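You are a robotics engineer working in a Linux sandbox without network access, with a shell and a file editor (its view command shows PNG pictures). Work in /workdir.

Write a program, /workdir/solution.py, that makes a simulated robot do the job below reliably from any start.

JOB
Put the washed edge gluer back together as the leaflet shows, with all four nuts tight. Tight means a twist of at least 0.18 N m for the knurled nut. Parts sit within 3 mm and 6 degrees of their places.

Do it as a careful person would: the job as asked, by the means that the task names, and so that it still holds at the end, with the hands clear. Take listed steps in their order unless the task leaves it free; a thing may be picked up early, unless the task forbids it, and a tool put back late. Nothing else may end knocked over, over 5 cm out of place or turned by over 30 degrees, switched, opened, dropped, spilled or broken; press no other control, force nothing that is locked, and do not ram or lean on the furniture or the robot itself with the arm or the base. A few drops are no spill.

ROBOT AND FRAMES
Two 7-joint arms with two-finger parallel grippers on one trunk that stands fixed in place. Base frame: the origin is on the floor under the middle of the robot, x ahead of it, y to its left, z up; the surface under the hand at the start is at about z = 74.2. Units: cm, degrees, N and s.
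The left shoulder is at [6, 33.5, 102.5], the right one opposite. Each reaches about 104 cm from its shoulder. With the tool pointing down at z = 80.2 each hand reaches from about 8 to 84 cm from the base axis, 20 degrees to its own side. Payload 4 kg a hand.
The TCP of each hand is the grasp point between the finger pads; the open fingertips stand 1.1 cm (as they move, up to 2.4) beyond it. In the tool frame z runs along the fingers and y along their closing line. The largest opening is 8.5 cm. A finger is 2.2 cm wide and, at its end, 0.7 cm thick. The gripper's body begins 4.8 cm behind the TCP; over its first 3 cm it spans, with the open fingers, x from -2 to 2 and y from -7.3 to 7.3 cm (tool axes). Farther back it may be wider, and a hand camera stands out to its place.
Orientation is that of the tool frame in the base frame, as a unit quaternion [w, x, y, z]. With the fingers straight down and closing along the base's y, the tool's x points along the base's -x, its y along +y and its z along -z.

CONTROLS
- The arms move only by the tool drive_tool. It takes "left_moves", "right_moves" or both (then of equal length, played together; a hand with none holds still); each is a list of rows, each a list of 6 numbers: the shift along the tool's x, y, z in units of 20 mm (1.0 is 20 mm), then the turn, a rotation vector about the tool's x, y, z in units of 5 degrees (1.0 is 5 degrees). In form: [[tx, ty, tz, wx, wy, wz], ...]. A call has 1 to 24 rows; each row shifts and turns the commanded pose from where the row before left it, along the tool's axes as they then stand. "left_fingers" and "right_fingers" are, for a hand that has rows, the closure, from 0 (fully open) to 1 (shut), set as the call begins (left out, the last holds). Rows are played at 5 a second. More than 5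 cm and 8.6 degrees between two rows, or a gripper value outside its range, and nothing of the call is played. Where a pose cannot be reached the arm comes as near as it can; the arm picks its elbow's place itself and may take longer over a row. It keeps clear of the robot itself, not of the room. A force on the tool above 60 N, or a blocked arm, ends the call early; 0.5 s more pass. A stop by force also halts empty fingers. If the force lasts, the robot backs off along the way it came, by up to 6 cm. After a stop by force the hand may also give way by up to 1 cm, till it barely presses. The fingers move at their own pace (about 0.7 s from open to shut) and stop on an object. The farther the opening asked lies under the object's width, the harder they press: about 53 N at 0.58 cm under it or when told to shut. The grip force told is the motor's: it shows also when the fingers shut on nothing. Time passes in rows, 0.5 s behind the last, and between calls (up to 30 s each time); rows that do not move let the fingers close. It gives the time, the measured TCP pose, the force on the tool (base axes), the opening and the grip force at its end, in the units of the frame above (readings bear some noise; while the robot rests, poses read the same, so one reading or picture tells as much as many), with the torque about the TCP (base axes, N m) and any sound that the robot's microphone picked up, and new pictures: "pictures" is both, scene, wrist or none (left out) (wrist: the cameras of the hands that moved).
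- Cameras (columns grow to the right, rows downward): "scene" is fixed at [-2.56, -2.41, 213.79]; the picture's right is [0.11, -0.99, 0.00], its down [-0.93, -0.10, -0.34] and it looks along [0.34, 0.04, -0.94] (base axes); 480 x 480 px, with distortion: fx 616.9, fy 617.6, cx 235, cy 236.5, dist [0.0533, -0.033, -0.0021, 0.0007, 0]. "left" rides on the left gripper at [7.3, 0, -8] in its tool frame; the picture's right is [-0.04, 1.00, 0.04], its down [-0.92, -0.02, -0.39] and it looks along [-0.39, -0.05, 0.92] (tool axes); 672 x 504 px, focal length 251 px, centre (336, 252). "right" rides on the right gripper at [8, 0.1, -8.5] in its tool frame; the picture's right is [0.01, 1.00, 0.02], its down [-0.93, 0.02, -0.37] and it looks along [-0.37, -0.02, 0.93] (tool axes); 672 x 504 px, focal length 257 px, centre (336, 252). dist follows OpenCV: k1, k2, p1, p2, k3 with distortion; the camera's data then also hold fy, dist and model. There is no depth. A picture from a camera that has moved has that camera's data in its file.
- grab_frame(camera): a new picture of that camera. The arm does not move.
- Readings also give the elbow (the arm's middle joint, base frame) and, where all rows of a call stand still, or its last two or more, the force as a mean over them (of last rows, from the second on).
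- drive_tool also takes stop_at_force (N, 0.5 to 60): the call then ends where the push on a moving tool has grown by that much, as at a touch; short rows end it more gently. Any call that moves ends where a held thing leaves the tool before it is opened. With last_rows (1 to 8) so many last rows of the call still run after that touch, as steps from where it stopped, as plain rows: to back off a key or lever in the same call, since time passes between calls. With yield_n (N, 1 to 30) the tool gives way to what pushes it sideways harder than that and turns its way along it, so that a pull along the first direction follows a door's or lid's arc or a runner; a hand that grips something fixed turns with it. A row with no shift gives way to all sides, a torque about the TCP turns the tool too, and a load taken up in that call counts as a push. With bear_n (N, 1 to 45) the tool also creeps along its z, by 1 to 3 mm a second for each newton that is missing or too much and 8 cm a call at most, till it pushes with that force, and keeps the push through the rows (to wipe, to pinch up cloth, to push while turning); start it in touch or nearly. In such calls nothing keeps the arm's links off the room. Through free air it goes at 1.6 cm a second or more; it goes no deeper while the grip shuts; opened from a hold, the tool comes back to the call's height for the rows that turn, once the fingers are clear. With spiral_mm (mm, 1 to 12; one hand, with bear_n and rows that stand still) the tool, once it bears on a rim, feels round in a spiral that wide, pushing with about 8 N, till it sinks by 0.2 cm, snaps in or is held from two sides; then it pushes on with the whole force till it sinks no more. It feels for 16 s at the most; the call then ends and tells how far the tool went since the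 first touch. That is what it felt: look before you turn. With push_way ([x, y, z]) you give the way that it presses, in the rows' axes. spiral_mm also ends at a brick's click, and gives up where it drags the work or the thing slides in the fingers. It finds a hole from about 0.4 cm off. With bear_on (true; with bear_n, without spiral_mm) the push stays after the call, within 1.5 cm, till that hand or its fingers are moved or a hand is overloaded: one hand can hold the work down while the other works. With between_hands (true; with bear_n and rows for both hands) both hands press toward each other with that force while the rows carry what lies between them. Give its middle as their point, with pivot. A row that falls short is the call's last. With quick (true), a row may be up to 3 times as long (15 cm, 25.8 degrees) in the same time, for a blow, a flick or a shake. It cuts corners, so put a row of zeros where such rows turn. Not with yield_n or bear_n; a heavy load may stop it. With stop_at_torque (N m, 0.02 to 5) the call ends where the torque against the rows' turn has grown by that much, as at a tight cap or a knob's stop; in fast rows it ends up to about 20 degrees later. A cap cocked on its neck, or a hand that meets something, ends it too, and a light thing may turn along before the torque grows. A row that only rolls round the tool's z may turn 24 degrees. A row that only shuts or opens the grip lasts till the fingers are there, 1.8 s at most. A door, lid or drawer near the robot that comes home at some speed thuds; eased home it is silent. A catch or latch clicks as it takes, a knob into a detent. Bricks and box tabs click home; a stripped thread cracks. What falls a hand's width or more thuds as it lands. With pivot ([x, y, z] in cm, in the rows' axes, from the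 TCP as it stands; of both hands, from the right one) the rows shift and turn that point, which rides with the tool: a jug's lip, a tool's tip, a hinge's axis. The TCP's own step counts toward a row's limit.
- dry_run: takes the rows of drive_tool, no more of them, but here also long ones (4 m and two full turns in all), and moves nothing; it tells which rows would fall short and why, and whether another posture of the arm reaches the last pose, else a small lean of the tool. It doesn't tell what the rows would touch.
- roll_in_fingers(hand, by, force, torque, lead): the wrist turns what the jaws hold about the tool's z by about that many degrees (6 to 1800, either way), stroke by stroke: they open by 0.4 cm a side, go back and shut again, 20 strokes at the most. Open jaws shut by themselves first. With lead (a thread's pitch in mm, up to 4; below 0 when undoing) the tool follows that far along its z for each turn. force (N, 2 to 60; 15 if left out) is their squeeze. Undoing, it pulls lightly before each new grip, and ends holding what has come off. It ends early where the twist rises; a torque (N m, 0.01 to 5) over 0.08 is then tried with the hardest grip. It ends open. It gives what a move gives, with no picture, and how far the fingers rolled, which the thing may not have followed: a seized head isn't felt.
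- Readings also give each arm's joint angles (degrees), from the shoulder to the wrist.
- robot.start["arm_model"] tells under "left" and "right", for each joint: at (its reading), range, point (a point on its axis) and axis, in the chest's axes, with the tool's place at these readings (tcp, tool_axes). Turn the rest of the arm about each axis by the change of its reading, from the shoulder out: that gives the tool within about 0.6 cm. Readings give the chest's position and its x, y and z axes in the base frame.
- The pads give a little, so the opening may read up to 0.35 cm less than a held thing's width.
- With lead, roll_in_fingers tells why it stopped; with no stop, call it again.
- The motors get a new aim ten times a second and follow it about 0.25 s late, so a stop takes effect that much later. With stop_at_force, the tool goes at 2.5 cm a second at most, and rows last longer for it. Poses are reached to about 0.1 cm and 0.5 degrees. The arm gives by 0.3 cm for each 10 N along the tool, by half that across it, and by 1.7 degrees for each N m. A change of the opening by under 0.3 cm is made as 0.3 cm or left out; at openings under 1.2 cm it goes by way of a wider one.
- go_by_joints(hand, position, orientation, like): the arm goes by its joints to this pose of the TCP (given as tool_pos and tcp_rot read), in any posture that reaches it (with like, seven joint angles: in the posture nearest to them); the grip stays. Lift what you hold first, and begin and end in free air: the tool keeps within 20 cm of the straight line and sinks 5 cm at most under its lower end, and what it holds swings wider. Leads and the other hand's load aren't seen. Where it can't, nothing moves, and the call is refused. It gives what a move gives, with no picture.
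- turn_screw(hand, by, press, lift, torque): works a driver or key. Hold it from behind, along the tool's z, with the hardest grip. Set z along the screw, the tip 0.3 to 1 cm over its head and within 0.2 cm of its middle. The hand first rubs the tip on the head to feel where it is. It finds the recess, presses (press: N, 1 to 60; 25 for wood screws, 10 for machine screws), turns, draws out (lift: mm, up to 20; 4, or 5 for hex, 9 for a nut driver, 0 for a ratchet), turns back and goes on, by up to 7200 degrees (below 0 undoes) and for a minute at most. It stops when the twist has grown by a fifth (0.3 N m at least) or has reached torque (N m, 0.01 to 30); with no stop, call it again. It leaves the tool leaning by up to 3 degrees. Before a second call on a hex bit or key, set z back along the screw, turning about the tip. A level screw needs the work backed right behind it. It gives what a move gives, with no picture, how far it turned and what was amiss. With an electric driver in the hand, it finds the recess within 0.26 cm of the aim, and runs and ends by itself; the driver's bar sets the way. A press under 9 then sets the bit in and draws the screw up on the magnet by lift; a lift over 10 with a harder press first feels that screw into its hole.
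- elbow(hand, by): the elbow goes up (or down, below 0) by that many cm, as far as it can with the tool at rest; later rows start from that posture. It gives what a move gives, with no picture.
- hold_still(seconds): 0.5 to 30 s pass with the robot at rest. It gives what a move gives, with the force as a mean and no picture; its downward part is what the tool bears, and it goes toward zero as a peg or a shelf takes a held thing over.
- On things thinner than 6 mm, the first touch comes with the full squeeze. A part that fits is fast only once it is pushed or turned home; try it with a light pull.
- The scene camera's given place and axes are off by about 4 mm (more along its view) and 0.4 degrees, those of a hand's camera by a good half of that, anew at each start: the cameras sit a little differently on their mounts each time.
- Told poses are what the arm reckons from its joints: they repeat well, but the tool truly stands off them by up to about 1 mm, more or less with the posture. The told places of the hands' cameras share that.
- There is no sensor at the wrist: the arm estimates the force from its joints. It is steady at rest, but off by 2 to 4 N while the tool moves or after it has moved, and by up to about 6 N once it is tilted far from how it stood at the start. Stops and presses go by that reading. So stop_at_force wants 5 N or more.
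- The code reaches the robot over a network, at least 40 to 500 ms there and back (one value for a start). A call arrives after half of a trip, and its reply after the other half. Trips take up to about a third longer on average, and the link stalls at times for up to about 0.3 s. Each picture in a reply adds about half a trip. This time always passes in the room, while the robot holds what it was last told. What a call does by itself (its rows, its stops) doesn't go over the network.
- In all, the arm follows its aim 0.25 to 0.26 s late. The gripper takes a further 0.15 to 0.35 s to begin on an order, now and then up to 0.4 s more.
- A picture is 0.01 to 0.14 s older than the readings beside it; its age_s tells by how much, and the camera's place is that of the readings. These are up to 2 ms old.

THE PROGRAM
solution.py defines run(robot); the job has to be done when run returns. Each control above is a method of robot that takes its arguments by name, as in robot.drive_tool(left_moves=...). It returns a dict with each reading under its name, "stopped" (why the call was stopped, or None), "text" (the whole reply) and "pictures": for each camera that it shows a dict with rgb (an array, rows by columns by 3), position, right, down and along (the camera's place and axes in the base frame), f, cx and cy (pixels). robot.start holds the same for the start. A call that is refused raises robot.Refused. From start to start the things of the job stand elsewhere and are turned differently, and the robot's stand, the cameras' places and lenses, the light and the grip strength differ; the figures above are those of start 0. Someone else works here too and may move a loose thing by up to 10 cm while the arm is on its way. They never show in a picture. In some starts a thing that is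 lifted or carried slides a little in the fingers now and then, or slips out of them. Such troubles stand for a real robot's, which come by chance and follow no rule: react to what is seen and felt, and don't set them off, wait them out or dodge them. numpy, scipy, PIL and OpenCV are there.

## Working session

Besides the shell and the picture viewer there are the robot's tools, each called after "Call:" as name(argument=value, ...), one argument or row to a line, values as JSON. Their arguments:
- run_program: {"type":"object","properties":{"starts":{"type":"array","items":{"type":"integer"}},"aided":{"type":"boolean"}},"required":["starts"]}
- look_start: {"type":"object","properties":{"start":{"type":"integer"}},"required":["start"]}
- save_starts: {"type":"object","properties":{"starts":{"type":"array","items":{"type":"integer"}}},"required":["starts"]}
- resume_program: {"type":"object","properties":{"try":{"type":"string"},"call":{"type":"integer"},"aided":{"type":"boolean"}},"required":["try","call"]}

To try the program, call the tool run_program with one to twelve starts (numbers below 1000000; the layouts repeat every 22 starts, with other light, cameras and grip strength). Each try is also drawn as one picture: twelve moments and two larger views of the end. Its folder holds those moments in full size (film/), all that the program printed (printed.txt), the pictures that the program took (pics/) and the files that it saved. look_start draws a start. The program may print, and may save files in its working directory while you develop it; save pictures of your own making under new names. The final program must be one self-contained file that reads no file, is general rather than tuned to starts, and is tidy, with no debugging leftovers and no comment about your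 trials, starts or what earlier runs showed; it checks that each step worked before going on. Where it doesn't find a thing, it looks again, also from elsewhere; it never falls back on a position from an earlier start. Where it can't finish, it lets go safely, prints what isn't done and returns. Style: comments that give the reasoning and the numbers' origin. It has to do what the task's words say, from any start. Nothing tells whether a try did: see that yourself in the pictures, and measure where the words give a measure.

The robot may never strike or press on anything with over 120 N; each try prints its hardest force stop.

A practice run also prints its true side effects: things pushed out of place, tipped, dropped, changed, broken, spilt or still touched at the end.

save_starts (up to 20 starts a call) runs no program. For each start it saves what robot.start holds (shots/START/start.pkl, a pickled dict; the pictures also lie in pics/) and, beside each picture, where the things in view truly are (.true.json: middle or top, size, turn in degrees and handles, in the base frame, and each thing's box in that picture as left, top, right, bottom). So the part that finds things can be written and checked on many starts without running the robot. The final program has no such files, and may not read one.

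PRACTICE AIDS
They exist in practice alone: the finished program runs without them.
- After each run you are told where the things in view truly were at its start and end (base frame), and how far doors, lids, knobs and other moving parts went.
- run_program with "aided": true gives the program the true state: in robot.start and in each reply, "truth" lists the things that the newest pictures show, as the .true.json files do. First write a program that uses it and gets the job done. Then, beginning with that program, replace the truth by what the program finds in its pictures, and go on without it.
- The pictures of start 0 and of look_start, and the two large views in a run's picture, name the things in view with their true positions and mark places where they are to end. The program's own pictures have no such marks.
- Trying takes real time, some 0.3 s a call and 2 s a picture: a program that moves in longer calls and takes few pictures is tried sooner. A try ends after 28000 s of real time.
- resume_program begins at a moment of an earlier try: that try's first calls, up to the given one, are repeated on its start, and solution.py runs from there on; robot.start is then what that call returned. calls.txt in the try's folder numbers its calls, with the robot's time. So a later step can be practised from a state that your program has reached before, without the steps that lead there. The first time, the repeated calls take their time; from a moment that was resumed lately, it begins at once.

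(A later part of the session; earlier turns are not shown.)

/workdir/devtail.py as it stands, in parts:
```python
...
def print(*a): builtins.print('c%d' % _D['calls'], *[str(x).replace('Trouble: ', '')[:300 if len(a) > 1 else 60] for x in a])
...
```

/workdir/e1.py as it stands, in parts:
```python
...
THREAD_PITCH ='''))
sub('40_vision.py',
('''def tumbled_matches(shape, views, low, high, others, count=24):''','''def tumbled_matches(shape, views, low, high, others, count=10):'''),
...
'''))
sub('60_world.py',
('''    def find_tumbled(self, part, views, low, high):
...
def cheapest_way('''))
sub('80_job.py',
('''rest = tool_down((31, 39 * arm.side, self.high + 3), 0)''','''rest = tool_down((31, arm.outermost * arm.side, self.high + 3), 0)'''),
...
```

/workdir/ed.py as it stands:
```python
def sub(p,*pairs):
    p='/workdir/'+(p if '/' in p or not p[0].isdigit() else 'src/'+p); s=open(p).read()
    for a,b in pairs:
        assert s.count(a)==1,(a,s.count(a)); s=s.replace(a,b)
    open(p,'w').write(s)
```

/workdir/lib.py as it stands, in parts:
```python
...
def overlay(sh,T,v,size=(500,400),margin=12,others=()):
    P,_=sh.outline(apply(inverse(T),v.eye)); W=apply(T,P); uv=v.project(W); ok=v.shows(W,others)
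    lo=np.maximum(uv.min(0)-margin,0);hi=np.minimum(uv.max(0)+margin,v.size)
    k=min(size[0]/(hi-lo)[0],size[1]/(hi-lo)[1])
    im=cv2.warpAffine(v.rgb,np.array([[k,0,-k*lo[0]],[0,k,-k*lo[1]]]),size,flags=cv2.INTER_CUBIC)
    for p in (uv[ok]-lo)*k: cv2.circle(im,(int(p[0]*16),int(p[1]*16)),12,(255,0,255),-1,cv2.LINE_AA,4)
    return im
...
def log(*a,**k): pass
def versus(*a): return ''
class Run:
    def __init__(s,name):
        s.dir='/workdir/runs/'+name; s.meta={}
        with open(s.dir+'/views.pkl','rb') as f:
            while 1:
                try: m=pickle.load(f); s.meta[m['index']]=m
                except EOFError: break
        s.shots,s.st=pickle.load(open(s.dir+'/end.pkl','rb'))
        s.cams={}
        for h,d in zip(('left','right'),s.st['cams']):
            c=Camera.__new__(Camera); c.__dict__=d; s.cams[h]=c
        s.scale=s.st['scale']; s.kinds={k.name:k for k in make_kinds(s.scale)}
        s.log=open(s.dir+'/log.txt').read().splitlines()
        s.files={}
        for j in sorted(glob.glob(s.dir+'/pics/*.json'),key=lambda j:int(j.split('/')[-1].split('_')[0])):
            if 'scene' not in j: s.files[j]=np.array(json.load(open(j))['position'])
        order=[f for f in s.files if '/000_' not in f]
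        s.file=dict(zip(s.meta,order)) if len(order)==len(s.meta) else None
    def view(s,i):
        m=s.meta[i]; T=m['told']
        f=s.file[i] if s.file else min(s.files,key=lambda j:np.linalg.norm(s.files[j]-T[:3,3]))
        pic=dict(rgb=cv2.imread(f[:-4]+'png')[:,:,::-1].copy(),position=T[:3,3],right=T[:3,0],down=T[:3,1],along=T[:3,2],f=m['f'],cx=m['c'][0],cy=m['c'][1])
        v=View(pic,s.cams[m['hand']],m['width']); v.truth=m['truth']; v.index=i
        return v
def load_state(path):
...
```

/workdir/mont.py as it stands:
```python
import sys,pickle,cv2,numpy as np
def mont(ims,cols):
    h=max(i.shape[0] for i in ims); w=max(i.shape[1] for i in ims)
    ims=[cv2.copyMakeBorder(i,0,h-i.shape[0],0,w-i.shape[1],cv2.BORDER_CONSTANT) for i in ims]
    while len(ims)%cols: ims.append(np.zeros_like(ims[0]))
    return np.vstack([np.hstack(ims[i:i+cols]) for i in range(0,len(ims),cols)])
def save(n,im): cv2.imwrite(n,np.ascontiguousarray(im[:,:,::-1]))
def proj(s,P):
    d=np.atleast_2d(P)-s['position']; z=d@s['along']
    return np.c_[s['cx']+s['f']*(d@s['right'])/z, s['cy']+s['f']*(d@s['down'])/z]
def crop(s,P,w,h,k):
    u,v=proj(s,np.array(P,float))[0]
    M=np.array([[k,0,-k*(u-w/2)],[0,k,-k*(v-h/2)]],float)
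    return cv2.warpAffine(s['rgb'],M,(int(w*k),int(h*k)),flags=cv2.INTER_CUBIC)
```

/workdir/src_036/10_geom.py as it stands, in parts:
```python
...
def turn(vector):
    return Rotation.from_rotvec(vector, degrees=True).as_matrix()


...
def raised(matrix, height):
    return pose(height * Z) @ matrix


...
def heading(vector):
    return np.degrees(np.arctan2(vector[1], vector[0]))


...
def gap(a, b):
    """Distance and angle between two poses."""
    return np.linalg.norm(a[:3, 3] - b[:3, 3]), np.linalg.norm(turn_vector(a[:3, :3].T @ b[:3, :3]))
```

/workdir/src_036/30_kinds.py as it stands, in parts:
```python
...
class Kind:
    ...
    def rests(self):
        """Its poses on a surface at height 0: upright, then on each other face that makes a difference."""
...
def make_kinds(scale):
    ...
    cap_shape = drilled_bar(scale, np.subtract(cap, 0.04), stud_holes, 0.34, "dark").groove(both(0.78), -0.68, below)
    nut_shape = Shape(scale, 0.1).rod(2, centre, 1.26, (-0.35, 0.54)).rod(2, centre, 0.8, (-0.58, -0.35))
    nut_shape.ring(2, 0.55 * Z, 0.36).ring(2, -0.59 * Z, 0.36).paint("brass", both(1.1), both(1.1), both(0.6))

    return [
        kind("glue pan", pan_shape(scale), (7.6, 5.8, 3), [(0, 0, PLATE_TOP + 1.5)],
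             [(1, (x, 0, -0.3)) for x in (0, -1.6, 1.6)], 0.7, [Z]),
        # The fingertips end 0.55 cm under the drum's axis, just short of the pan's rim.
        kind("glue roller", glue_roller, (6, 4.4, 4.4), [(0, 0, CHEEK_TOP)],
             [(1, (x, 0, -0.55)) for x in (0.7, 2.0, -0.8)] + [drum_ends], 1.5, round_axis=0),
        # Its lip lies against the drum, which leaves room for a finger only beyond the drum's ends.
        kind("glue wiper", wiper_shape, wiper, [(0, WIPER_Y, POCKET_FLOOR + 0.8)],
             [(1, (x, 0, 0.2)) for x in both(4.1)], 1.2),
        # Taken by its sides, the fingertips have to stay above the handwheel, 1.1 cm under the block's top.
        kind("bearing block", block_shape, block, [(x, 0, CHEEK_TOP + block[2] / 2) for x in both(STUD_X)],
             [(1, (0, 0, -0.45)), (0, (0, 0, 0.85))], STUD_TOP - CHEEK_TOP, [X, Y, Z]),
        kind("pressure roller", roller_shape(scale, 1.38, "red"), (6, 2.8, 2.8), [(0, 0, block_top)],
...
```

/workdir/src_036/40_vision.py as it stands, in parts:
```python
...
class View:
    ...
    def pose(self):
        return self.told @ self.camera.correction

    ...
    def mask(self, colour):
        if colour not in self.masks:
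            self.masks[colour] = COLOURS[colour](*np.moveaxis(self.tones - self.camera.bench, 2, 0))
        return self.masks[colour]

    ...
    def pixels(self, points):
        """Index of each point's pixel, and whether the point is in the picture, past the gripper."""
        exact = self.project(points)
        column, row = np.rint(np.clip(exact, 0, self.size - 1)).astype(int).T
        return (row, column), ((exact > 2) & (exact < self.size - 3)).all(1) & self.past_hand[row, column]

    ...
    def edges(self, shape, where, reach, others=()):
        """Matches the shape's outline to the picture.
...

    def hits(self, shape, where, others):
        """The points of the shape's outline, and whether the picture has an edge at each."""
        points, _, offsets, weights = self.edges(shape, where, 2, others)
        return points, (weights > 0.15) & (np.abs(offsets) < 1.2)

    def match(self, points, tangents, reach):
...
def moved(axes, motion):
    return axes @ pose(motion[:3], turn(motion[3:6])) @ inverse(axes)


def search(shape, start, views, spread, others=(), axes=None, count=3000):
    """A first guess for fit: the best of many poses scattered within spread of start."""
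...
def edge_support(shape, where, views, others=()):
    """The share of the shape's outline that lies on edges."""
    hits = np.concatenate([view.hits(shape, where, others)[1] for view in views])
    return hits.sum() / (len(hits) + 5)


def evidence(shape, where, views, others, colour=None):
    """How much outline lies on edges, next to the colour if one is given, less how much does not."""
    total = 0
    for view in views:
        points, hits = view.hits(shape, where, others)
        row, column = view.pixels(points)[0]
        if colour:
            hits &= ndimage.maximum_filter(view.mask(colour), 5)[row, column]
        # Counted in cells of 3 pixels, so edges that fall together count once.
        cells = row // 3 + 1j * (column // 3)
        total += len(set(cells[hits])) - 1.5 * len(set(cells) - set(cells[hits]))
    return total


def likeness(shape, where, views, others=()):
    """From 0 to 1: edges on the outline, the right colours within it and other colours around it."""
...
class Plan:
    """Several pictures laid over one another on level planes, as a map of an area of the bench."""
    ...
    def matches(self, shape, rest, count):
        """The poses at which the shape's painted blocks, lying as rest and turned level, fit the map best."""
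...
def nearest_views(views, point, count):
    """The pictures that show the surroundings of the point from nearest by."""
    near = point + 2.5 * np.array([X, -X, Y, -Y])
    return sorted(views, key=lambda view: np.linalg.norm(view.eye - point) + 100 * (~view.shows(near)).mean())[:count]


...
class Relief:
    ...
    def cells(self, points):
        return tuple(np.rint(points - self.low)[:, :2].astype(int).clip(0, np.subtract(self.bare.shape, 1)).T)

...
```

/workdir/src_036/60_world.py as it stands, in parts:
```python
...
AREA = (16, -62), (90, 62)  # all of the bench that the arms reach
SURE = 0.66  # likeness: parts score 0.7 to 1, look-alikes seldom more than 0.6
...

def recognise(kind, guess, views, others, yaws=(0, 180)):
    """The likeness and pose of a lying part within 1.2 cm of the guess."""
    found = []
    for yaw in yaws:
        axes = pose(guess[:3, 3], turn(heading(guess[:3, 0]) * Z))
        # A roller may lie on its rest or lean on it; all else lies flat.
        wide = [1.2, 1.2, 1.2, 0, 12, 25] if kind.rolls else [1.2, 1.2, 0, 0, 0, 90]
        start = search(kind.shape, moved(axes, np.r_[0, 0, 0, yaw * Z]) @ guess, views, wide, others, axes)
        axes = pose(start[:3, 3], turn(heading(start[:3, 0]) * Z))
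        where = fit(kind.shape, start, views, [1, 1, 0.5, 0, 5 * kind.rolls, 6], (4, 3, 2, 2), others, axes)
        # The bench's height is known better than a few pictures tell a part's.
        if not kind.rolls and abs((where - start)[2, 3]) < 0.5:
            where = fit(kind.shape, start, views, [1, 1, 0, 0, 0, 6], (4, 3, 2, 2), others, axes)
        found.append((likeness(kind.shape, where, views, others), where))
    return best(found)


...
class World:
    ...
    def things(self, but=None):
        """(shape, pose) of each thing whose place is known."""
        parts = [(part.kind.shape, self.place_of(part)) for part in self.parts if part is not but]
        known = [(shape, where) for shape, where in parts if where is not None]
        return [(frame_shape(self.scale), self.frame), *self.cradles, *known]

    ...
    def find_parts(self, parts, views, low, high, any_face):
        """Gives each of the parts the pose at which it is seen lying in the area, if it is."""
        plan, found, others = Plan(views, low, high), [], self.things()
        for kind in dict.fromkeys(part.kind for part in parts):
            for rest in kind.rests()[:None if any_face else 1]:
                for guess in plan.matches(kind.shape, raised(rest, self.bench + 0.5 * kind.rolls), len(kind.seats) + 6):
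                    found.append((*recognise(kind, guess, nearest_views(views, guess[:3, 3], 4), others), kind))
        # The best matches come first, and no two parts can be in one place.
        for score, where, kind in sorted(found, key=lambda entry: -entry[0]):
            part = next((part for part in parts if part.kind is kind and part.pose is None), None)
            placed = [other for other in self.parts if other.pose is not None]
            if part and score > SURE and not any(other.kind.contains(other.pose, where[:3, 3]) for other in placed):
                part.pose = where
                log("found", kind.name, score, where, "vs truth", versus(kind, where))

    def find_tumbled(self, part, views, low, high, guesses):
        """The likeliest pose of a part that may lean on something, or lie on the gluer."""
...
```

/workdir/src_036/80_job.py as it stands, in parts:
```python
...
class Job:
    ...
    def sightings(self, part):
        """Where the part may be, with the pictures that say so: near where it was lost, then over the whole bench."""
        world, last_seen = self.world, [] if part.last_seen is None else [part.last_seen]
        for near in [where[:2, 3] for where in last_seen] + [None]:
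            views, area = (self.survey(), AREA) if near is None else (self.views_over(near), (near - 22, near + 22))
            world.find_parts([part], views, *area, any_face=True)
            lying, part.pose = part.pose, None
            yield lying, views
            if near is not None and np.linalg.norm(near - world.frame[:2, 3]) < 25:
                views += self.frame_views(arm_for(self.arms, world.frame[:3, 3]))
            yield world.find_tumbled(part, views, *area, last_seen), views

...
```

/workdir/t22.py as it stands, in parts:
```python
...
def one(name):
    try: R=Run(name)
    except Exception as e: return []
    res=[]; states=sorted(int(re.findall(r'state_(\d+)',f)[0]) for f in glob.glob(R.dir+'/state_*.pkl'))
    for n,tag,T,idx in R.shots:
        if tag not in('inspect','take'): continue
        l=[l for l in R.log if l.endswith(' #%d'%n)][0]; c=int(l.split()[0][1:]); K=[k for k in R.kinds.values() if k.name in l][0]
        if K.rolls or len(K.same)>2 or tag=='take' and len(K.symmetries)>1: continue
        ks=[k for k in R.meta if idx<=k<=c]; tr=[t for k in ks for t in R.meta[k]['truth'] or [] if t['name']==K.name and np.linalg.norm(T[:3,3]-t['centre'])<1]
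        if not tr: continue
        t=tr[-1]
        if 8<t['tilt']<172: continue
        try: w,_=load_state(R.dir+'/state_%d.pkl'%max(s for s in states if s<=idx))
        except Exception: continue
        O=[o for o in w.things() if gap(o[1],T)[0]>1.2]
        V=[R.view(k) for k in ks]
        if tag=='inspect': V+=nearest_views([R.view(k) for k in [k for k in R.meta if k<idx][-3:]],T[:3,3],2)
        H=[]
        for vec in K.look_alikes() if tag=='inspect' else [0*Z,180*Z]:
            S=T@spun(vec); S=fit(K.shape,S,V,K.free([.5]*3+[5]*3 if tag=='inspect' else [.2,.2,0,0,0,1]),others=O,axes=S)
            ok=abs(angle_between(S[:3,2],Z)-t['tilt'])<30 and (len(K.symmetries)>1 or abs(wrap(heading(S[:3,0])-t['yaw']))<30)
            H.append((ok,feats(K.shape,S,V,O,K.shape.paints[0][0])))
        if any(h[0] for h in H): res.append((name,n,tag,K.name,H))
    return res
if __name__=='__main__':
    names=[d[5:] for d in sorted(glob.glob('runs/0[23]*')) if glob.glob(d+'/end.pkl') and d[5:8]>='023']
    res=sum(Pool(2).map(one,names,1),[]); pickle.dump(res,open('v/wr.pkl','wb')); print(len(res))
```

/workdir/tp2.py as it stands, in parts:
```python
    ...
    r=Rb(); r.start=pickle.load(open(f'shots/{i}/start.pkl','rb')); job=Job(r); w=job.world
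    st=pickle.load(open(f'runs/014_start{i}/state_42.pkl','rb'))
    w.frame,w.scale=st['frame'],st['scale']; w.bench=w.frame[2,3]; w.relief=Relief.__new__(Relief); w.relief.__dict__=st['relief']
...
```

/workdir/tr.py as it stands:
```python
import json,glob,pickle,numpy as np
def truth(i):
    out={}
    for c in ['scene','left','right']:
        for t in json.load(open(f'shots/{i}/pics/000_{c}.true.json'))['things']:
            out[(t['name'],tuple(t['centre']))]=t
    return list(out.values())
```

```bash
cd /workdir && cat > t24.py <<'E'
from lib import *
R=Run('036_start62')
ks=sorted(R.meta); print(ks[:60])
K=R.kinds['glue roller']
T=[s for s in R.shots if s[0]==8][0][2]
V=[R.view(k) for k in ks[:18]]
near=nearest_views(V,T[:3,3],4)
w,_=load_state(R.dir+'/state_42.pkl')
O=w.things()
ims=[]
for v in near+[R.view(k) for k in ks if 160<k<=173]:
    print(v.index, likeness(K.shape,T,[v],O), edge_support(K.shape,T,[v],O))
    a=overlay(K.shape,T,v,(400,300))
    rgb=v.rgb.copy(); v.rgb=np.dstack([v.mask('grey')*255,v.mask('bench')*120,v.mask('dark')*255]).astype(np.uint8)
    ims+= [a,overlay(K.shape,T,v,(400,300))]; v.rgb=rgb
cv2.imwrite('v/c.png',mont(ims,4)[:,:,::-1])
E
python t24.py
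```

```text
[3, 5, 7, 9, 11, 13, 15, 17, 19, 21, 23, 25, 28, 30, 32, 37, 39, 41, 47, 51, 56, 61, 63, 65, 67, 69, 71, 73, 75, 77, 79, 81, 83, 85, 87, 90, 92, 94, 99, 101, 103, 109, 113, 117, 121, 123, 125, 127, 129, 131, 133, 135, 137, 139, 141, 143, 146, 148, 150, 155]
32 0.697659815114951 0.73992673992674
23 0.8045341985472348 0.7114754098360656
39 0.8072675177661331 0.789568345323741
21 0.7681774728900579 0.7347611202635914
165 0.6275555441512028 0.6875
169 0.7683929965893741 0.7420435510887772
173 0.7624502733897979 0.7738095238095238
```

View /workdir/v/c.png

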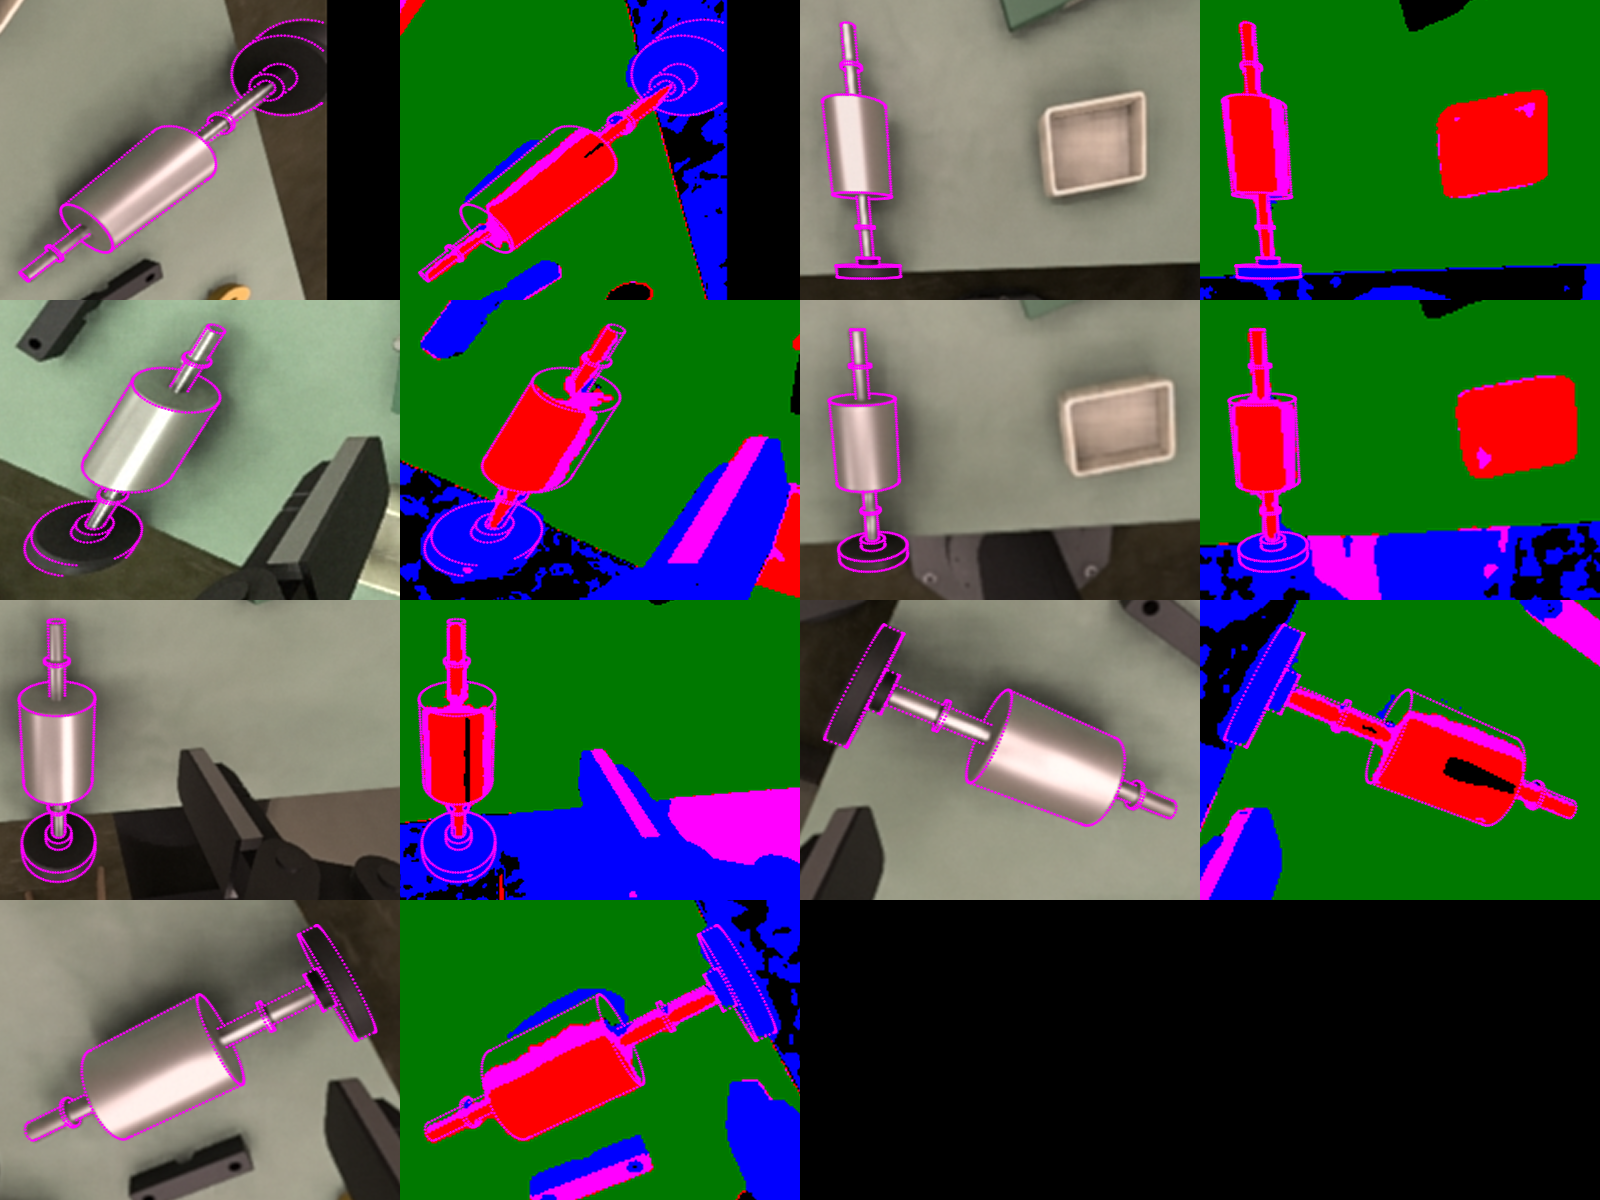

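```bash
cd /workdir && cat > t24.py <<'E'
from lib import *
R=Run('036_start62')
ks=sorted(R.meta)
K=R.kinds['glue roller']
T=[s for s in R.shots if s[0]==8][0][2]
w,_=load_state(R.dir+'/state_42.pkl')
O=w.things()
for sel in (ks[:18],[k for k in ks if 63<k<=103],[k for k in ks if 118<k<=159]):
    V=[R.view(k) for k in sel]
    plan=Plan(V,*AREA)
    print('survey')
    for g in plan.matches(K.shape,raised(K.rests()[0],w.bench+.5),14):
        s,where=recognise(K,g,nearest_views(V,g[:3,3],4),O)
        print(g[:3,3].round(1),round(heading(g[:3,0])),round(s,2),where[:3,3].round(1),round(heading(where[:3,0])),'<<<' if gap(g,T)[0]<3 else '')
E
python t24.py
```

```text
survey
[44.6 17.4 76.1] 174 0.64 [44.9 17.5 75.3] 175 <<<
[90.  58.8 76.1] -90 0.41 [89.8 58.9 77.4] -89 
[81.4 55.  76.1] -84 0.43 [82.3 55.8 75.1] 83 
[ 85.4 -54.2  76.1] 6 0.2 [ 86.  -53.6  75.3] -16 
[89.4 42.4 76.1] 84 0.12 [90.3 41.7 76.3] -82 
[ 77.  -54.   76.1] 6 0.24 [ 77.8 -53.7  74.8] -16 
[82.8 61.6 76.1] 42 0.44 [83.5 62.1 76.6] -137 
[ 72.  -53.8  76.1] 6 0.26 [ 72.6 -53.4  75. ] -14 
[ 75.2 -53.8  76.1] 6 0.17 [ 75.1 -54.2  75.9] -16 
[ 68.2 -53.6  76.1] 6 0.25 [ 68.8 -53.1  75.2] -16 
[44.4 -1.8 76.1] -174 0.42 [43.5 -1.5 76.1] 13 
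[ 58.2 -53.4  76.1] 6 0.12 [ 57.4 -53.8  76. ] -158 
[ 66.4 -53.6  76.1] 6 0.23 [ 67.1 -53.3  74.9] -18 
[ 80.2 -54.   76.1] 174 0.19 [ 80.6 -53.7  75.3] -25 
survey
[44.6 17.4 76.1] 174 0.62 [44.9 17.6 75.2] 175 <<<
[90.  58.4 76.1] -90 0.43 [89.6 59.2 76.7] 87 
[81.  55.6 76.1] -72 0.41 [82.2 55.3 75.6] 84 
[87.4 40.6 76.1] 120 0.13 [87.  41.7 76.9] 127 
[89.8 41.8 76.1] 114 0.14 [90.  41.3 74.8] -83 
[ 77.6 -54.   76.1] 6 0.23 [ 77.9 -53.5  75.2] -17 
[82.6 61.6 76.1] 42 0.43 [83.7 62.3 76.8] -136 
[ 84.6 -54.   76.1] 6 0.25 [ 85.8 -54.2  74.7] 177 
[64.4  0.  76.1] 18 0.53 [64.4 -0.1 76.2] 18 
[ 75.4 -53.8  76.1] 6 0.26 [ 76.3 -53.1  75.4] -11 
[63.4  3.2 76.1] 18 0.57 [63.4  3.  75.7] 19 
[82.4 48.6 76.1] 6 0.34 [82.7 50.  76.6] -1 
[ 31.2 -43.6  76.1] -84 0.28 [ 32.4 -43.6  74.4] 89 
[81.8 38.8 76.1] 84 0.12 [82.7 38.7 77.3] 94 
survey
[44.8 17.4 76.1] 174 0.74 [44.9 17.5 75.5] 176 <<<
[81.4 55.  76.1] -84 0.42 [81.8 55.4 76.5] 85 
[89.8 58.6 76.1] -96 0.32 [89.6 59.4 75.9] -92 
[ 81.8 -54.2  76.1] 6 0.28 [ 82.8 -53.5  75.2] -10 
[ 84.8 -54.2  76.1] 6 0.27 [ 85.6 -54.   75.2] 173 
[64.4  0.  76.1] -162 0.55 [64.4 -0.  75.5] -162 
[ 78.  -54.   76.1] 6 0.16 [ 79.  -53.   75.6] -19 
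[83.8 -3.6 76.1] -96 0.44 [84.4 -3.4 75.6] -92 
[63.4  3.2 76.1] -162 0.59 [63.5  2.7 75.6] 16 
[ 63.8 -53.6  76.1] 6 0.23 [ 64.4 -53.1  75. ] -17 
[ 71.8 -53.8  76.1] 6 0.24 [ 72.4 -53.1  75.1] -19 
[ 73.6 -53.8  76.1] 174 0.18 [ 74.2 -53.7  74.9] -22 
[83.2 61.6 76.1] 42 0.44 [84.  61.6 77.9] -144 
[ 75.2 -53.8  76.1] 6 0.24 [ 75.8 -53.2  75. ] -19 
```

```bash
cd /workdir && cat > t25.py <<'E'
"""acceptance benchmark of inspections"""
from lib import *
from multiprocessing import Pool
def one(name):
    try: R=Run(name)
    except Exception as e: return []
    res=[]; states=sorted(int(re.findall(r'state_(\d+)',f)[0]) for f in glob.glob(R.dir+'/state_*.pkl'))
    for n,tag,T,idx in R.shots:
        if tag!='inspect': continue
        l=[l for l in R.log if l.endswith(' #%d'%n)][0]; c=int(l.split()[0][1:]); K=[k for k in R.kinds.values() if k.name in l][0]
        ks=[k for k in R.meta if idx<=k<=c]
        if not any(R.meta[k]['truth'] for k in ks): continue
        tr=[np.linalg.norm(T[:3,3]-t['centre']) for k in ks for t in R.meta[k]['truth'] or [] if t['name']==K.name]
        try: w,_=load_state(R.dir+'/state_%d.pkl'%max(s for s in states if s<=idx))
        except Exception: continue
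        O=w.things()
        V=[R.view(k) for k in ks]+nearest_views([R.view(k) for k in [k for k in R.meta if k<idx][-3:]],T[:3,3],2)
        sh=[]
        for tol in (1.2,2):
            h=m=0
            for v in V:
                p,_,off,wt=v.edges(K.shape,T,2,O); row,col=v.pixels(p)[0]; cells=row//3*1000+col//3; hit=(wt>.15)&(np.abs(off)<tol)
                h+=len(set(cells[hit])); m+=len(set(cells))
            sh.append(h/max(m,1))
        res.append((name,n,K.name,min(tr+[99]),likeness(K.shape,T,V,O),*sh))
    return res
if __name__=='__main__':
    names=[d[5:] for d in sorted(glob.glob('runs/0[23]*')) if glob.glob(d+'/end.pkl') and d[5:8]>='023']
    res=sum(Pool(2).map(one,names,1),[]); pickle.dump(res,open('v/acc.pkl','wb')); print(len(res))
    print('false'); 
    for r in sorted(res,key=lambda r:-r[4]):
        if r[3]>1.3 and r[4]>.5: print(r[:3],np.round(r[3:],2))
    print('true')
    for r in sorted([r for r in res if r[3]<=1.3],key=lambda r:r[6])[:25]: print(r[:3],np.round(r[3:],2))
E
time python t25.py
```

```text
459
false
('023_start5', 66, 'knurled nut') [6.59 0.94 0.97 0.99]
('023_start5', 51, 'knurled nut') [7.16 0.92 0.95 0.95]
('023_start5', 63, 'knurled nut') [5.91 0.91 0.93 0.94]
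('025_start13', 64, 'bearing block') [16.27  0.86  0.89  0.9 ]
('025_start13', 62, 'bearing block') [16.26  0.83  0.86  0.92]
('025_start5', 6, 'glue pan') [79.86  0.81  0.71  0.84]
('025_start20', 114, 'feed table') [17.55  0.67  0.62  0.77]
('025_start5', 84, 'knurled nut') [21.62  0.64  0.43  0.45]
('025_start13', 42, 'glue roller') [24.49  0.63  0.51  0.64]
('025_start13', 31, 'glue roller') [23.87  0.63  0.51  0.63]
('025_start13', 19, 'glue roller') [24.23  0.62  0.48  0.62]
('025_start13', 26, 'glue roller') [24.48  0.62  0.49  0.61]
('025_start13', 34, 'glue roller') [23.73  0.62  0.49  0.63]
('025_start13', 40, 'glue roller') [23.93  0.62  0.5   0.64]
('025_start13', 28, 'glue roller') [24.31  0.62  0.5   0.61]
('025_start13', 24, 'glue roller') [23.71  0.62  0.51  0.62]
('025_start13', 121, 'knurled nut') [17.59  0.62  0.44  0.48]
('025_start13', 37, 'glue roller') [24.7   0.62  0.5   0.62]
('025_start20', 13, 'glue roller') [99.    0.61  0.48  0.61]
('025_start13', 21, 'glue roller') [23.82  0.61  0.46  0.63]
('025_start13', 23, 'glue roller') [23.76  0.6   0.49  0.6 ]
('025_start13', 22, 'glue roller') [24.4   0.6   0.46  0.61]
('036_start62', 7, 'glue roller') [25.67  0.6   0.49  0.64]
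('025_start16', 12, 'glue roller') [29.91  0.59  0.43  0.54]
('025_start13', 30, 'glue roller') [24.46  0.58  0.44  0.56]
('025_start5', 4, 'glue pan') [87.08  0.58  0.48  0.54]
('025_start20', 15, 'glue roller') [99.    0.58  0.45  0.58]
('025_start20', 18, 'glue roller') [99.    0.58  0.39  0.52]
('025_start16', 28, 'glue wiper') [99.    0.58  0.92  0.98]
('025_start20', 17, 'glue roller') [99.    0.57  0.41  0.51]
('028_start6', 69, 'knurled nut') [25.94  0.57  0.45  0.53]
('025_start20', 12, 'glue roller') [99.    0.57  0.43  0.55]
('025_start16', 85, 'knurled nut') [13.4   0.57  0.46  0.51]
('025_start5', 104, 'feed table') [27.9   0.57  0.6   0.7 ]
('028_start6', 67, 'knurled nut') [21.36  0.57  0.41  0.41]
('025_start20', 26, 'glue roller') [99.    0.56  0.39  0.51]
('025_start8', 9, 'glue roller') [10.94  0.56  0.54  0.66]
('025_start20', 16, 'glue roller') [99.    0.56  0.42  0.53]
('025_start20', 21, 'glue roller') [99.    0.56  0.4   0.52]
('025_start20', 20, 'glue roller') [99.    0.55  0.42  0.54]
('025_start5', 30, 'bearing block') [10.69  0.55  0.33  0.41]
('025_start16', 73, 'knurled nut') [13.31  0.55  0.42  0.52]
('025_start16', 76, 'knurled nut') [10.47  0.55  0.44  0.49]
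('025_start5', 101, 'feed table') [27.93  0.55  0.61  0.71]
('025_start5', 36, 'bearing block') [10.67  0.55  0.34  0.39]
('025_start20', 23, 'glue roller') [99.    0.55  0.37  0.5 ]
('025_start20', 27, 'glue roller') [99.    0.55  0.37  0.5 ]
('025_start16', 75, 'knurled nut') [13.07  0.55  0.45  0.5 ]
('025_start5', 103, 'feed table') [27.86  0.54  0.61  0.71]
('025_start20', 22, 'glue roller') [99.    0.54  0.4   0.51]
('025_start20', 14, 'glue roller') [99.    0.54  0.4   0.51]
('025_start20', 24, 'glue roller') [99.    0.54  0.41  0.54]
('036_start56', 73, 'knurled nut') [15.98  0.54  0.49  0.59]
('025_start20', 25, 'glue roller') [99.    0.53  0.37  0.53]
('025_start16', 91, 'knurled nut') [13.23  0.53  0.38  0.45]
('025_start20', 28, 'glue roller') [99.    0.53  0.35  0.47]
('025_start20', 19, 'glue roller') [99.    0.53  0.36  0.48]
('025_start5', 102, 'feed table') [27.9   0.53  0.6   0.73]
('025_start16', 82, 'knurled nut') [10.23  0.52  0.44  0.5 ]
('025_start16', 80, 'knurled nut') [10.7   0.52  0.36  0.45]
('025_start5', 82, 'knurled nut') [16.78  0.52  0.31  0.37]
('025_start16', 79, 'knurled nut') [13.4   0.51  0.39  0.5 ]
('025_start5', 34, 'bearing block') [10.52  0.51  0.31  0.34]
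('025_start5', 109, 'feed table') [83.36  0.5   0.62  0.69]
('025_start5', 106, 'feed table') [27.85  0.5   0.56  0.66]
('025_start5', 108, 'feed table') [27.83  0.5   0.55  0.65]
('025_start20', 29, 'glue roller') [99.    0.5   0.37  0.48]
true
('028_start9', 59, 'knurled nut') [0.23 0.63 0.63 0.73]
('025_start13', 110, 'bearing cap') [0.08 0.71 0.72 0.75]
('025_start11', 14, 'glue roller') [0.74 0.74 0.7  0.78]
('025_start0', 14, 'glue roller') [0.74 0.78 0.74 0.8 ]
('025_start0', 3, 'glue pan') [0.1  0.7  0.66 0.8 ]
('028_start12', 9, 'glue roller') [0.76 0.71 0.72 0.81]
('025_start2', 29, 'glue wiper') [0.26 0.77 0.84 0.84]
('025_start11', 11, 'glue roller') [0.77 0.71 0.74 0.84]
('025_start2', 41, 'glue wiper') [0.27 0.78 0.83 0.85]
('028_start6', 70, 'knurled nut') [0.28 0.78 0.69 0.85]
('025_start2', 33, 'glue wiper') [0.26 0.77 0.84 0.85]
('025_start2', 39, 'glue wiper') [0.25 0.77 0.84 0.85]
('025_start2', 37, 'glue wiper') [0.26 0.78 0.84 0.85]
('025_start13', 96, 'pressure roller') [0.16 0.75 0.74 0.85]
('028_start1', 71, 'knurled nut') [0.17 0.82 0.77 0.85]
('025_start2', 35, 'glue wiper') [0.26 0.78 0.86 0.86]
('025_start2', 31, 'glue wiper') [0.26 0.77 0.85 0.86]
('025_start2', 27, 'glue wiper') [0.26 0.78 0.85 0.86]
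('027_start19', 12, 'glue roller') [0.83 0.78 0.78 0.86]
('025_start11', 33, 'glue wiper') [0.26 0.79 0.83 0.86]
('025_start2', 25, 'glue wiper') [0.26 0.77 0.84 0.86]
('025_start0', 25, 'glue wiper') [0.33 0.8  0.84 0.87]
('025_start20', 3, 'glue pan') [0.39 0.85 0.77 0.88]
('025_start13', 92, 'pressure roller') [0.19 0.79 0.79 0.88]
('028_start15', 23, 'glue wiper') [0.31 0.89 0.84 0.88]
real	1m35.702s
user	2m59.699s
sys	0m2.054s
```

```bash
cd /workdir && cat > e2.py <<'E'
from ed import sub
sub('40_vision.py',
('''    def hits(self, shape, where, others):
        """The points of the shape's outline, and whether the picture has an edge at each."""
        points, _, offsets, weights = self.edges(shape, where, 2, others)
        return points, (weights > 0.15) & (np.abs(offsets) < 1.2)
''','''    def hits(self, shape, where, others, tolerance):
        """The points of the shape's outline, and whether the picture has an edge within tolerance (pixels) of each."""
        points, _, offsets, weights = self.edges(shape, where, 2, others)
        return points, (weights > 0.15) & (np.abs(offsets) < tolerance)
'''),
('view.hits(shape, where, others)[1] for','view.hits(shape, where, others, 1.2)[1] for'),
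('''    """How much outline lies on edges, next to the colour if one is given, less how much does not."""
    total = 0
    for view in views:
        points, hits = view.hits(shape, where, others)
''','''    """How much outline lies on edges, next to the colour if one is given; above 0 from 5 parts in 7 on."""
    total = 0
    for view in views:
        # Near is enough here: what tells is an edge that is missing, and close pictures disagree by up to 2 pixels.
        points, hits = view.hits(shape, where, others, 2)
'''),
('- 1.5 * len(set(cells)','- 2.5 * len(set(cells)'))
sub('60_world.py',
('''def recognise(kind, guess, views, others, yaws=(0, 180)):
    """The likeness and pose of a lying part within 1.2 cm of the guess."""
    found = []
    for yaw in yaws:
        axes = pose(guess[:3, 3], turn(heading(guess[:3, 0]) * Z))
        # A roller may lie on its rest or lean on it; all else lies flat.
        wide = [1.2, 1.2, 1.2, 0, 12, 25] if kind.rolls else [1.2, 1.2, 0, 0, 0, 90]
        start = search(kind.shape, moved(axes, np.r_[0, 0, 0, yaw * Z]) @ guess, views, wide, others, axes)
''','''def recognise(kind, guess, views, others):
    """The likeness and pose of a lying part within 1.2 cm of the guess."""
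    found, tries = [], [(0, [1.2, 1.2, 0, 0, 0, 90])]
    if kind.rolls:
        # A roller may also lie on its rest or lean on it, up to 1.7 cm higher.
        tries = [(0, [1.2, 1.2, 0, 0, 3, 25]), (0.8, [1.2, 1.2, 0.9, 0, 12, 25])]
    for yaw, (lift, wide) in itertools.product((0, 180), tries):
        axes = pose(guess[:3, 3] + lift * Z, turn(heading(guess[:3, 0]) * Z))
        start = search(kind.shape, moved(axes, np.r_[lift * Z, yaw * Z]) @ guess, views, wide, others, axes)
'''),
('''        """Gives each of the parts the pose at which it is seen lying in the area, if it is."""''',
 '''        """Gives each of the parts the pose at which it is seen lying in the area, if it is; returns the runners-up."""'''),
('raised(rest, self.bench + 0.5 * kind.rolls)','raised(rest, self.bench)'),
('''        for score, where, kind in sorted(found, key=lambda entry: -entry[0]):
''','''        found.sort(key=lambda entry: -entry[0])
        for score, where, kind in found:
'''),
('''                log("found", kind.name, score, where, "vs truth", versus(kind, where))
''','''                log("found", kind.name, score, where, "vs truth", versus(kind, where))
        return [where for score, where, _ in found if score <= SURE][:3]
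'''))
sub('80_job.py',
('''            world.find_parts([part], views, *area, any_face=True)
''','''            doubtful = world.find_parts([part], views, *area, any_face=True)
'''),
('*area, last_seen), views','*area, last_seen + doubtful), views'))
E
python e2.py; grep -n "recognise(" src/*.py t*.py | head; cat t19.py; cat t18.py | head -40
```

```text
src/60_world.py:13:def recognise(kind, guess, views, others):
src/60_world.py:126:                    found.append((*recognise(kind, guess, nearest_views(views, guess[:3, 3], 4), others), kind))
t24.py:13:        s,where=recognise(K,g,nearest_views(V,g[:3,3],4),O)
"""rebuild the relief offline, plan all parts, print carrying heights"""
from lib import *
from multiprocessing import Pool
def one(i):
    f=sorted(f for f in glob.glob(f'runs/0[12]*_start{i}/state_4[0-9].pkl') if glob.glob(f[:-12]+'end.pkl'))[-1]; R=Run(f.split('/')[1]); w,arms=load_state(f); c=int(f[-6:-4])
    V=[R.view(k) for k in R.meta if k<=c]
    if not w.cradles: w.find_cradle(V)
    w.relief=Relief(V,(*AREA[0],w.bench),(*AREA[1],w.bench+22),w.things())
    st=pickle.load(open(f,'rb')); st['relief']=w.relief.__dict__; st['cradles']=[c[1] for c in w.cradles]; pickle.dump(st,open(f'v/st{i}.pkl','wb'))
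    for a in arms: a.outermost=min(39,w.relief.sides[a.side]-11)
    s='%d %s'%(i,list(map(int,w.relief.sides.values())))
    for p in w.parts:
        if p.pose is None: s+=' ?'; p.seat=inverse(w.frame)@w.free_seats(p.kind)[0]; continue
        t=next_transfer(w,arms,p); a=t.arm; T=a.nearest(raised(t.start@t.hold,8))
        a.reading={a.hand+'_tool_pos':T[:3,3],a.hand+'_tcp_rot':np.roll(Rotation.from_matrix(T[:3,:3]).as_quat(),1),a.hand+'_width':t.width}
        h=carrying_height(w,t,raised(t.goal@t.hold,p.kind.hover),w.bench+26)-w.bench
        s+=' %s%d%s/%.0f'%(a.hand[0],t.cost,'D'*(t.seat is None),h); p.seat=t.seat if t.seat is not None else inverse(w.frame)@w.free_seats(p.kind)[0]
    im=cv2.applyColorMap((w.relief.heights*8).clip(0,255).astype(np.uint8),cv2.COLORMAP_VIRIDIS); im[w.relief.walls]=(0,0,200); im[w.relief.bare&(w.relief.heights==0)]=60
    im=cv2.resize(im[::-1,::-1],None,fx=2,fy=2,interpolation=0); cv2.putText(im,str(i),(110,140),0,.5,(255,255,255))
    return s,np.pad(im,((2,2),(2,2),(0,0)))
if __name__=='__main__':
    S,ims=map(list,zip(*Pool(2).map(one,range(22)))); print('\n'.join(S))
    while len(ims)%4: ims.append(ims[0]*0)
    cv2.imwrite('v/rel.png',np.vstack([np.hstack(ims[k:k+4]) for k in range(0,len(ims),4)]))
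import glob,re,numpy as np
A=[]
for f in glob.glob('runs/02[345]*/log.txt'):
    L=open(f).read().splitlines()
    for i,l in enumerate(L):
        if ' inspect ' in l:
            name=re.search(r'inspect (\D+) (\S+)',l); m=re.search(r'truth \[(\S+) (\S+) (\S+)\]',l); ok=bool(m) and np.linalg.norm([float(x) for x in m.groups()])<.8
            ev=max(map(int,re.search(r'way_round \[(.*)\]',L[i-1]).group(1).split()))
            A.append((ok,name.group(1),float(name.group(2)),ev))
for name in sorted({a[1] for a in A}):
    T=sorted((a[3],a[2]) for a in A if a[1]==name and a[0]); F=sorted(((a[3],a[2]) for a in A if a[1]==name and not a[0]),reverse=True)
    print(name,'true',len(T),T[:3],'false',len(F),F[:3])
```

```bash
cd /workdir && cat > t26.py <<'E'
"""initial find_parts on stored surveys"""
from lib import *
from multiprocessing import Pool
def one(name):
    try:
        R=Run(name); f=glob.glob(R.dir+'/state_4[0-9].pkl')[0]; w,_=load_state(f); c=int(f[-6:-4])
    except Exception as e: return name+' -'
    V=[R.view(k) for k in R.meta if k<=c]; w.cradles=[]
    old=[p.pose for p in w.parts]
    for p in w.parts: p.pose=None
    t=time.time(); w.find_parts(w.parts,V,*AREA,any_face=False); t=time.time()-t
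    s='%s %.0fs'%(name,t)
    for p,o in zip(w.parts,old):
        if p.pose is None: s+=' MISSING '+p.kind.name+('(also before)' if o is None else ''); continue
        if p.kind.rolls:
            l=likeness(p.kind.shape,p.pose,nearest_views(V,p.pose[:3,3],4),[w.things()[0]])
            s+=' | %s %.2f h%.1f %s'%(p.kind.name[:4],l,p.pose[2,3]-w.bench,'new' if o is None else '%.1f'%gap(o,p.pose)[0])
    return s
if __name__=='__main__':
    names=[d[5:] for d in sorted(glob.glob('runs/0*')) if glob.glob(d+'/end.pkl') and d[5:8] in sys.argv[1:]]
    for s in Pool(2).imap(one,names): print(s,flush=True)
E
time python t26.py 036 023 028
```

```text
023_start11 47s | glue 0.72 h2.2 0.0 | pres 0.81 h1.3 0.0
023_start14 54s | glue 0.84 h2.9 0.0 | pres 0.90 h1.2 0.0
023_start16 46s | glue 0.72 h2.4 0.3 | pres 0.89 h1.2 0.0
023_start17 48s | glue 0.84 h2.1 0.0 | pres 0.83 h1.3 0.1
023_start18 46s | glue 0.80 h2.1 0.0 | pres 0.90 h1.2 0.0
023_start19 41s | glue 0.81 h3.0 0.1 | pres 0.88 h1.3 0.1
023_start20 44s | glue 0.85 h2.1 0.0 | pres 0.92 h1.3 0.0
023_start21 44s | glue 0.78 h2.0 0.1 | pres 0.85 h3.0 0.0
023_start4 49s | glue 0.77 h3.3 0.0 | pres 0.88 h1.2 0.0
023_start5 43s | glue 0.82 h2.1 0.0 | pres 0.93 h1.2 0.0
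028_start1 47s | glue 0.80 h2.8 0.0 | pres 0.82 h1.3 0.0
028_start10 42s | glue 0.80 h2.2 0.0 | pres 0.93 h1.3 0.0
028_start12 45s | glue 0.71 h2.9 0.3 | pres 0.84 h1.3 0.0
028_start15 46s | glue 0.89 h2.1 0.0 | pres 0.94 h3.0 0.0
028_start17 53s | glue 0.84 h2.1 0.0 | pres 0.85 h1.3 0.0
028_start4 45s | glue 0.80 h3.2 0.0 | pres 0.85 h1.3 0.0
028_start6 48s | glue 0.81 h2.2 0.0 | pres 0.91 h3.0 0.1
028_start9 51s | glue 0.74 h2.6 0.1 | pres 0.88 h1.2 0.1
036_start46 48s | glue 0.82 h3.1 0.1 | pres 0.90 h1.3 0.0
036_start49 45s | glue 0.78 h2.0 0.0 | pres 0.82 h1.4 0.1 MISSING bearing cap(also before)
036_start54 50s | glue 0.84 h2.2 0.0 | pres 0.90 h1.3 0.0
036_start55 55s | glue 0.76 h2.2 0.3 | pres 0.83 h1.3 0.0
036_start56 49s | glue 0.72 h2.6 0.0 | pres 0.84 h1.7 0.0
036_start57 47s | glue 0.76 h3.0 0.0 | pres 0.91 h1.2 0.0
Still running in the background as job /tmp/bash_jobs.1000/c39d6be02d40 (pid 10272).
```

```bash
cd /workdir && tail -4 /tmp/bash_jobs.1000/c39d6be02d40/stdout; grep -n "bearing cap" runs/036_start49/log.txt | cut -c1-200; grep -h "found glue roller" runs/0{23_start16,28_start12,36_start55,23_start11}/log.txt | cut -c1-150
```

```text
036_start58 51s | glue 0.81 h2.9 0.0 | pres 0.89 h1.2 0.0
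036_start59 47s | glue 0.82 h2.1 0.0 | pres 0.85 h3.1 0.1
036_start60 46s | glue 0.71 h2.4 0.3 | pres 0.91 h1.2 0.0
036_start62 45s | glue 0.77 h2.1 new | pres 0.89 h1.3 0.0
4:c41 96s found bearing cap 0.94 <[69.03 -28.25 74.96] yaw 43.8 tilt 0.0> vs truth [-0.07 0.05 0.06]
99:c169 436s plan bearing cap 4.62 right <[0.00 0.00 1.32] yaw 0.0 tilt 180.0> 
100:c174 449s take bearing cap right moved [0.03 0.06] like 0.98 vs truth [-0.04 0.07 0.06] #37
109:c189 479s found bearing cap 0.93 <[64.32 -14.30 74.96] yaw 135.4 tilt 0.0> vs truth [0.02 0.00 0.06]
111:c201 522s inspect bearing cap 0.95 <[64.32 -14.31 74.86] yaw -44.6 tilt 0.9> vs truth [0.02 -0.01 -0.04] #39
112:c201 522s plan bearing cap 4.85 right <[0.00 0.00 1.32] yaw 0.0 tilt 180.0> 
113:c206 534s take bearing cap right moved [0.04 0.01] like 0.93 vs truth [0.04 -0.05 0.06] #40
128:c262 658s found bearing cap 0.69 <[61.50 36.89 75.05] yaw 8.0 tilt 90.0> vs truth [0.10 -0.21 0.15]
130:c272 708s inspect bearing cap 0.87 <[61.53 37.07 74.97] yaw -108.0 tilt 1.2> vs truth [0.13 -0.03 0.07] #46
131:c272 708s plan bearing cap 60.73 left <[0.72 0.00 1.61] yaw -0.0 tilt 156.0> 
132:c277 720s take bearing cap left moved [0.07 0.08] like 0.95 vs truth [0.10 -0.09 0.06] #47
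c41 92s found glue roller 0.79 <[61.52 19.82 77.40] yaw -119.9 tilt 0.0> vs truth [-0.04 0.11 0.10] yaw -120 tilt 9
c41 108s found glue roller 0.70 <[59.44 21.97 77.53] yaw -171.9 tilt 0.3> vs truth [-0.10 0.07 -0.07] yaw -172 tilt 9
c85 249s found glue roller 0.70 <[68.91 10.05 77.01] yaw -35.7 tilt 2.2> vs truth [-0.08 -0.08 -0.06] yaw -36 tilt 37
c41 92s found glue roller 0.67 <[32.47 32.60 75.88] yaw 148.4 tilt 3.9> vs truth [-0.25 -0.01 -0.27] yaw 150 tilt 2
c41 96s found glue roller 0.72 <[32.64 32.44 76.12] yaw 149.7 tilt 2.4> vs truth [0.00 -0.09 -0.05] yaw 150 tilt 5
```

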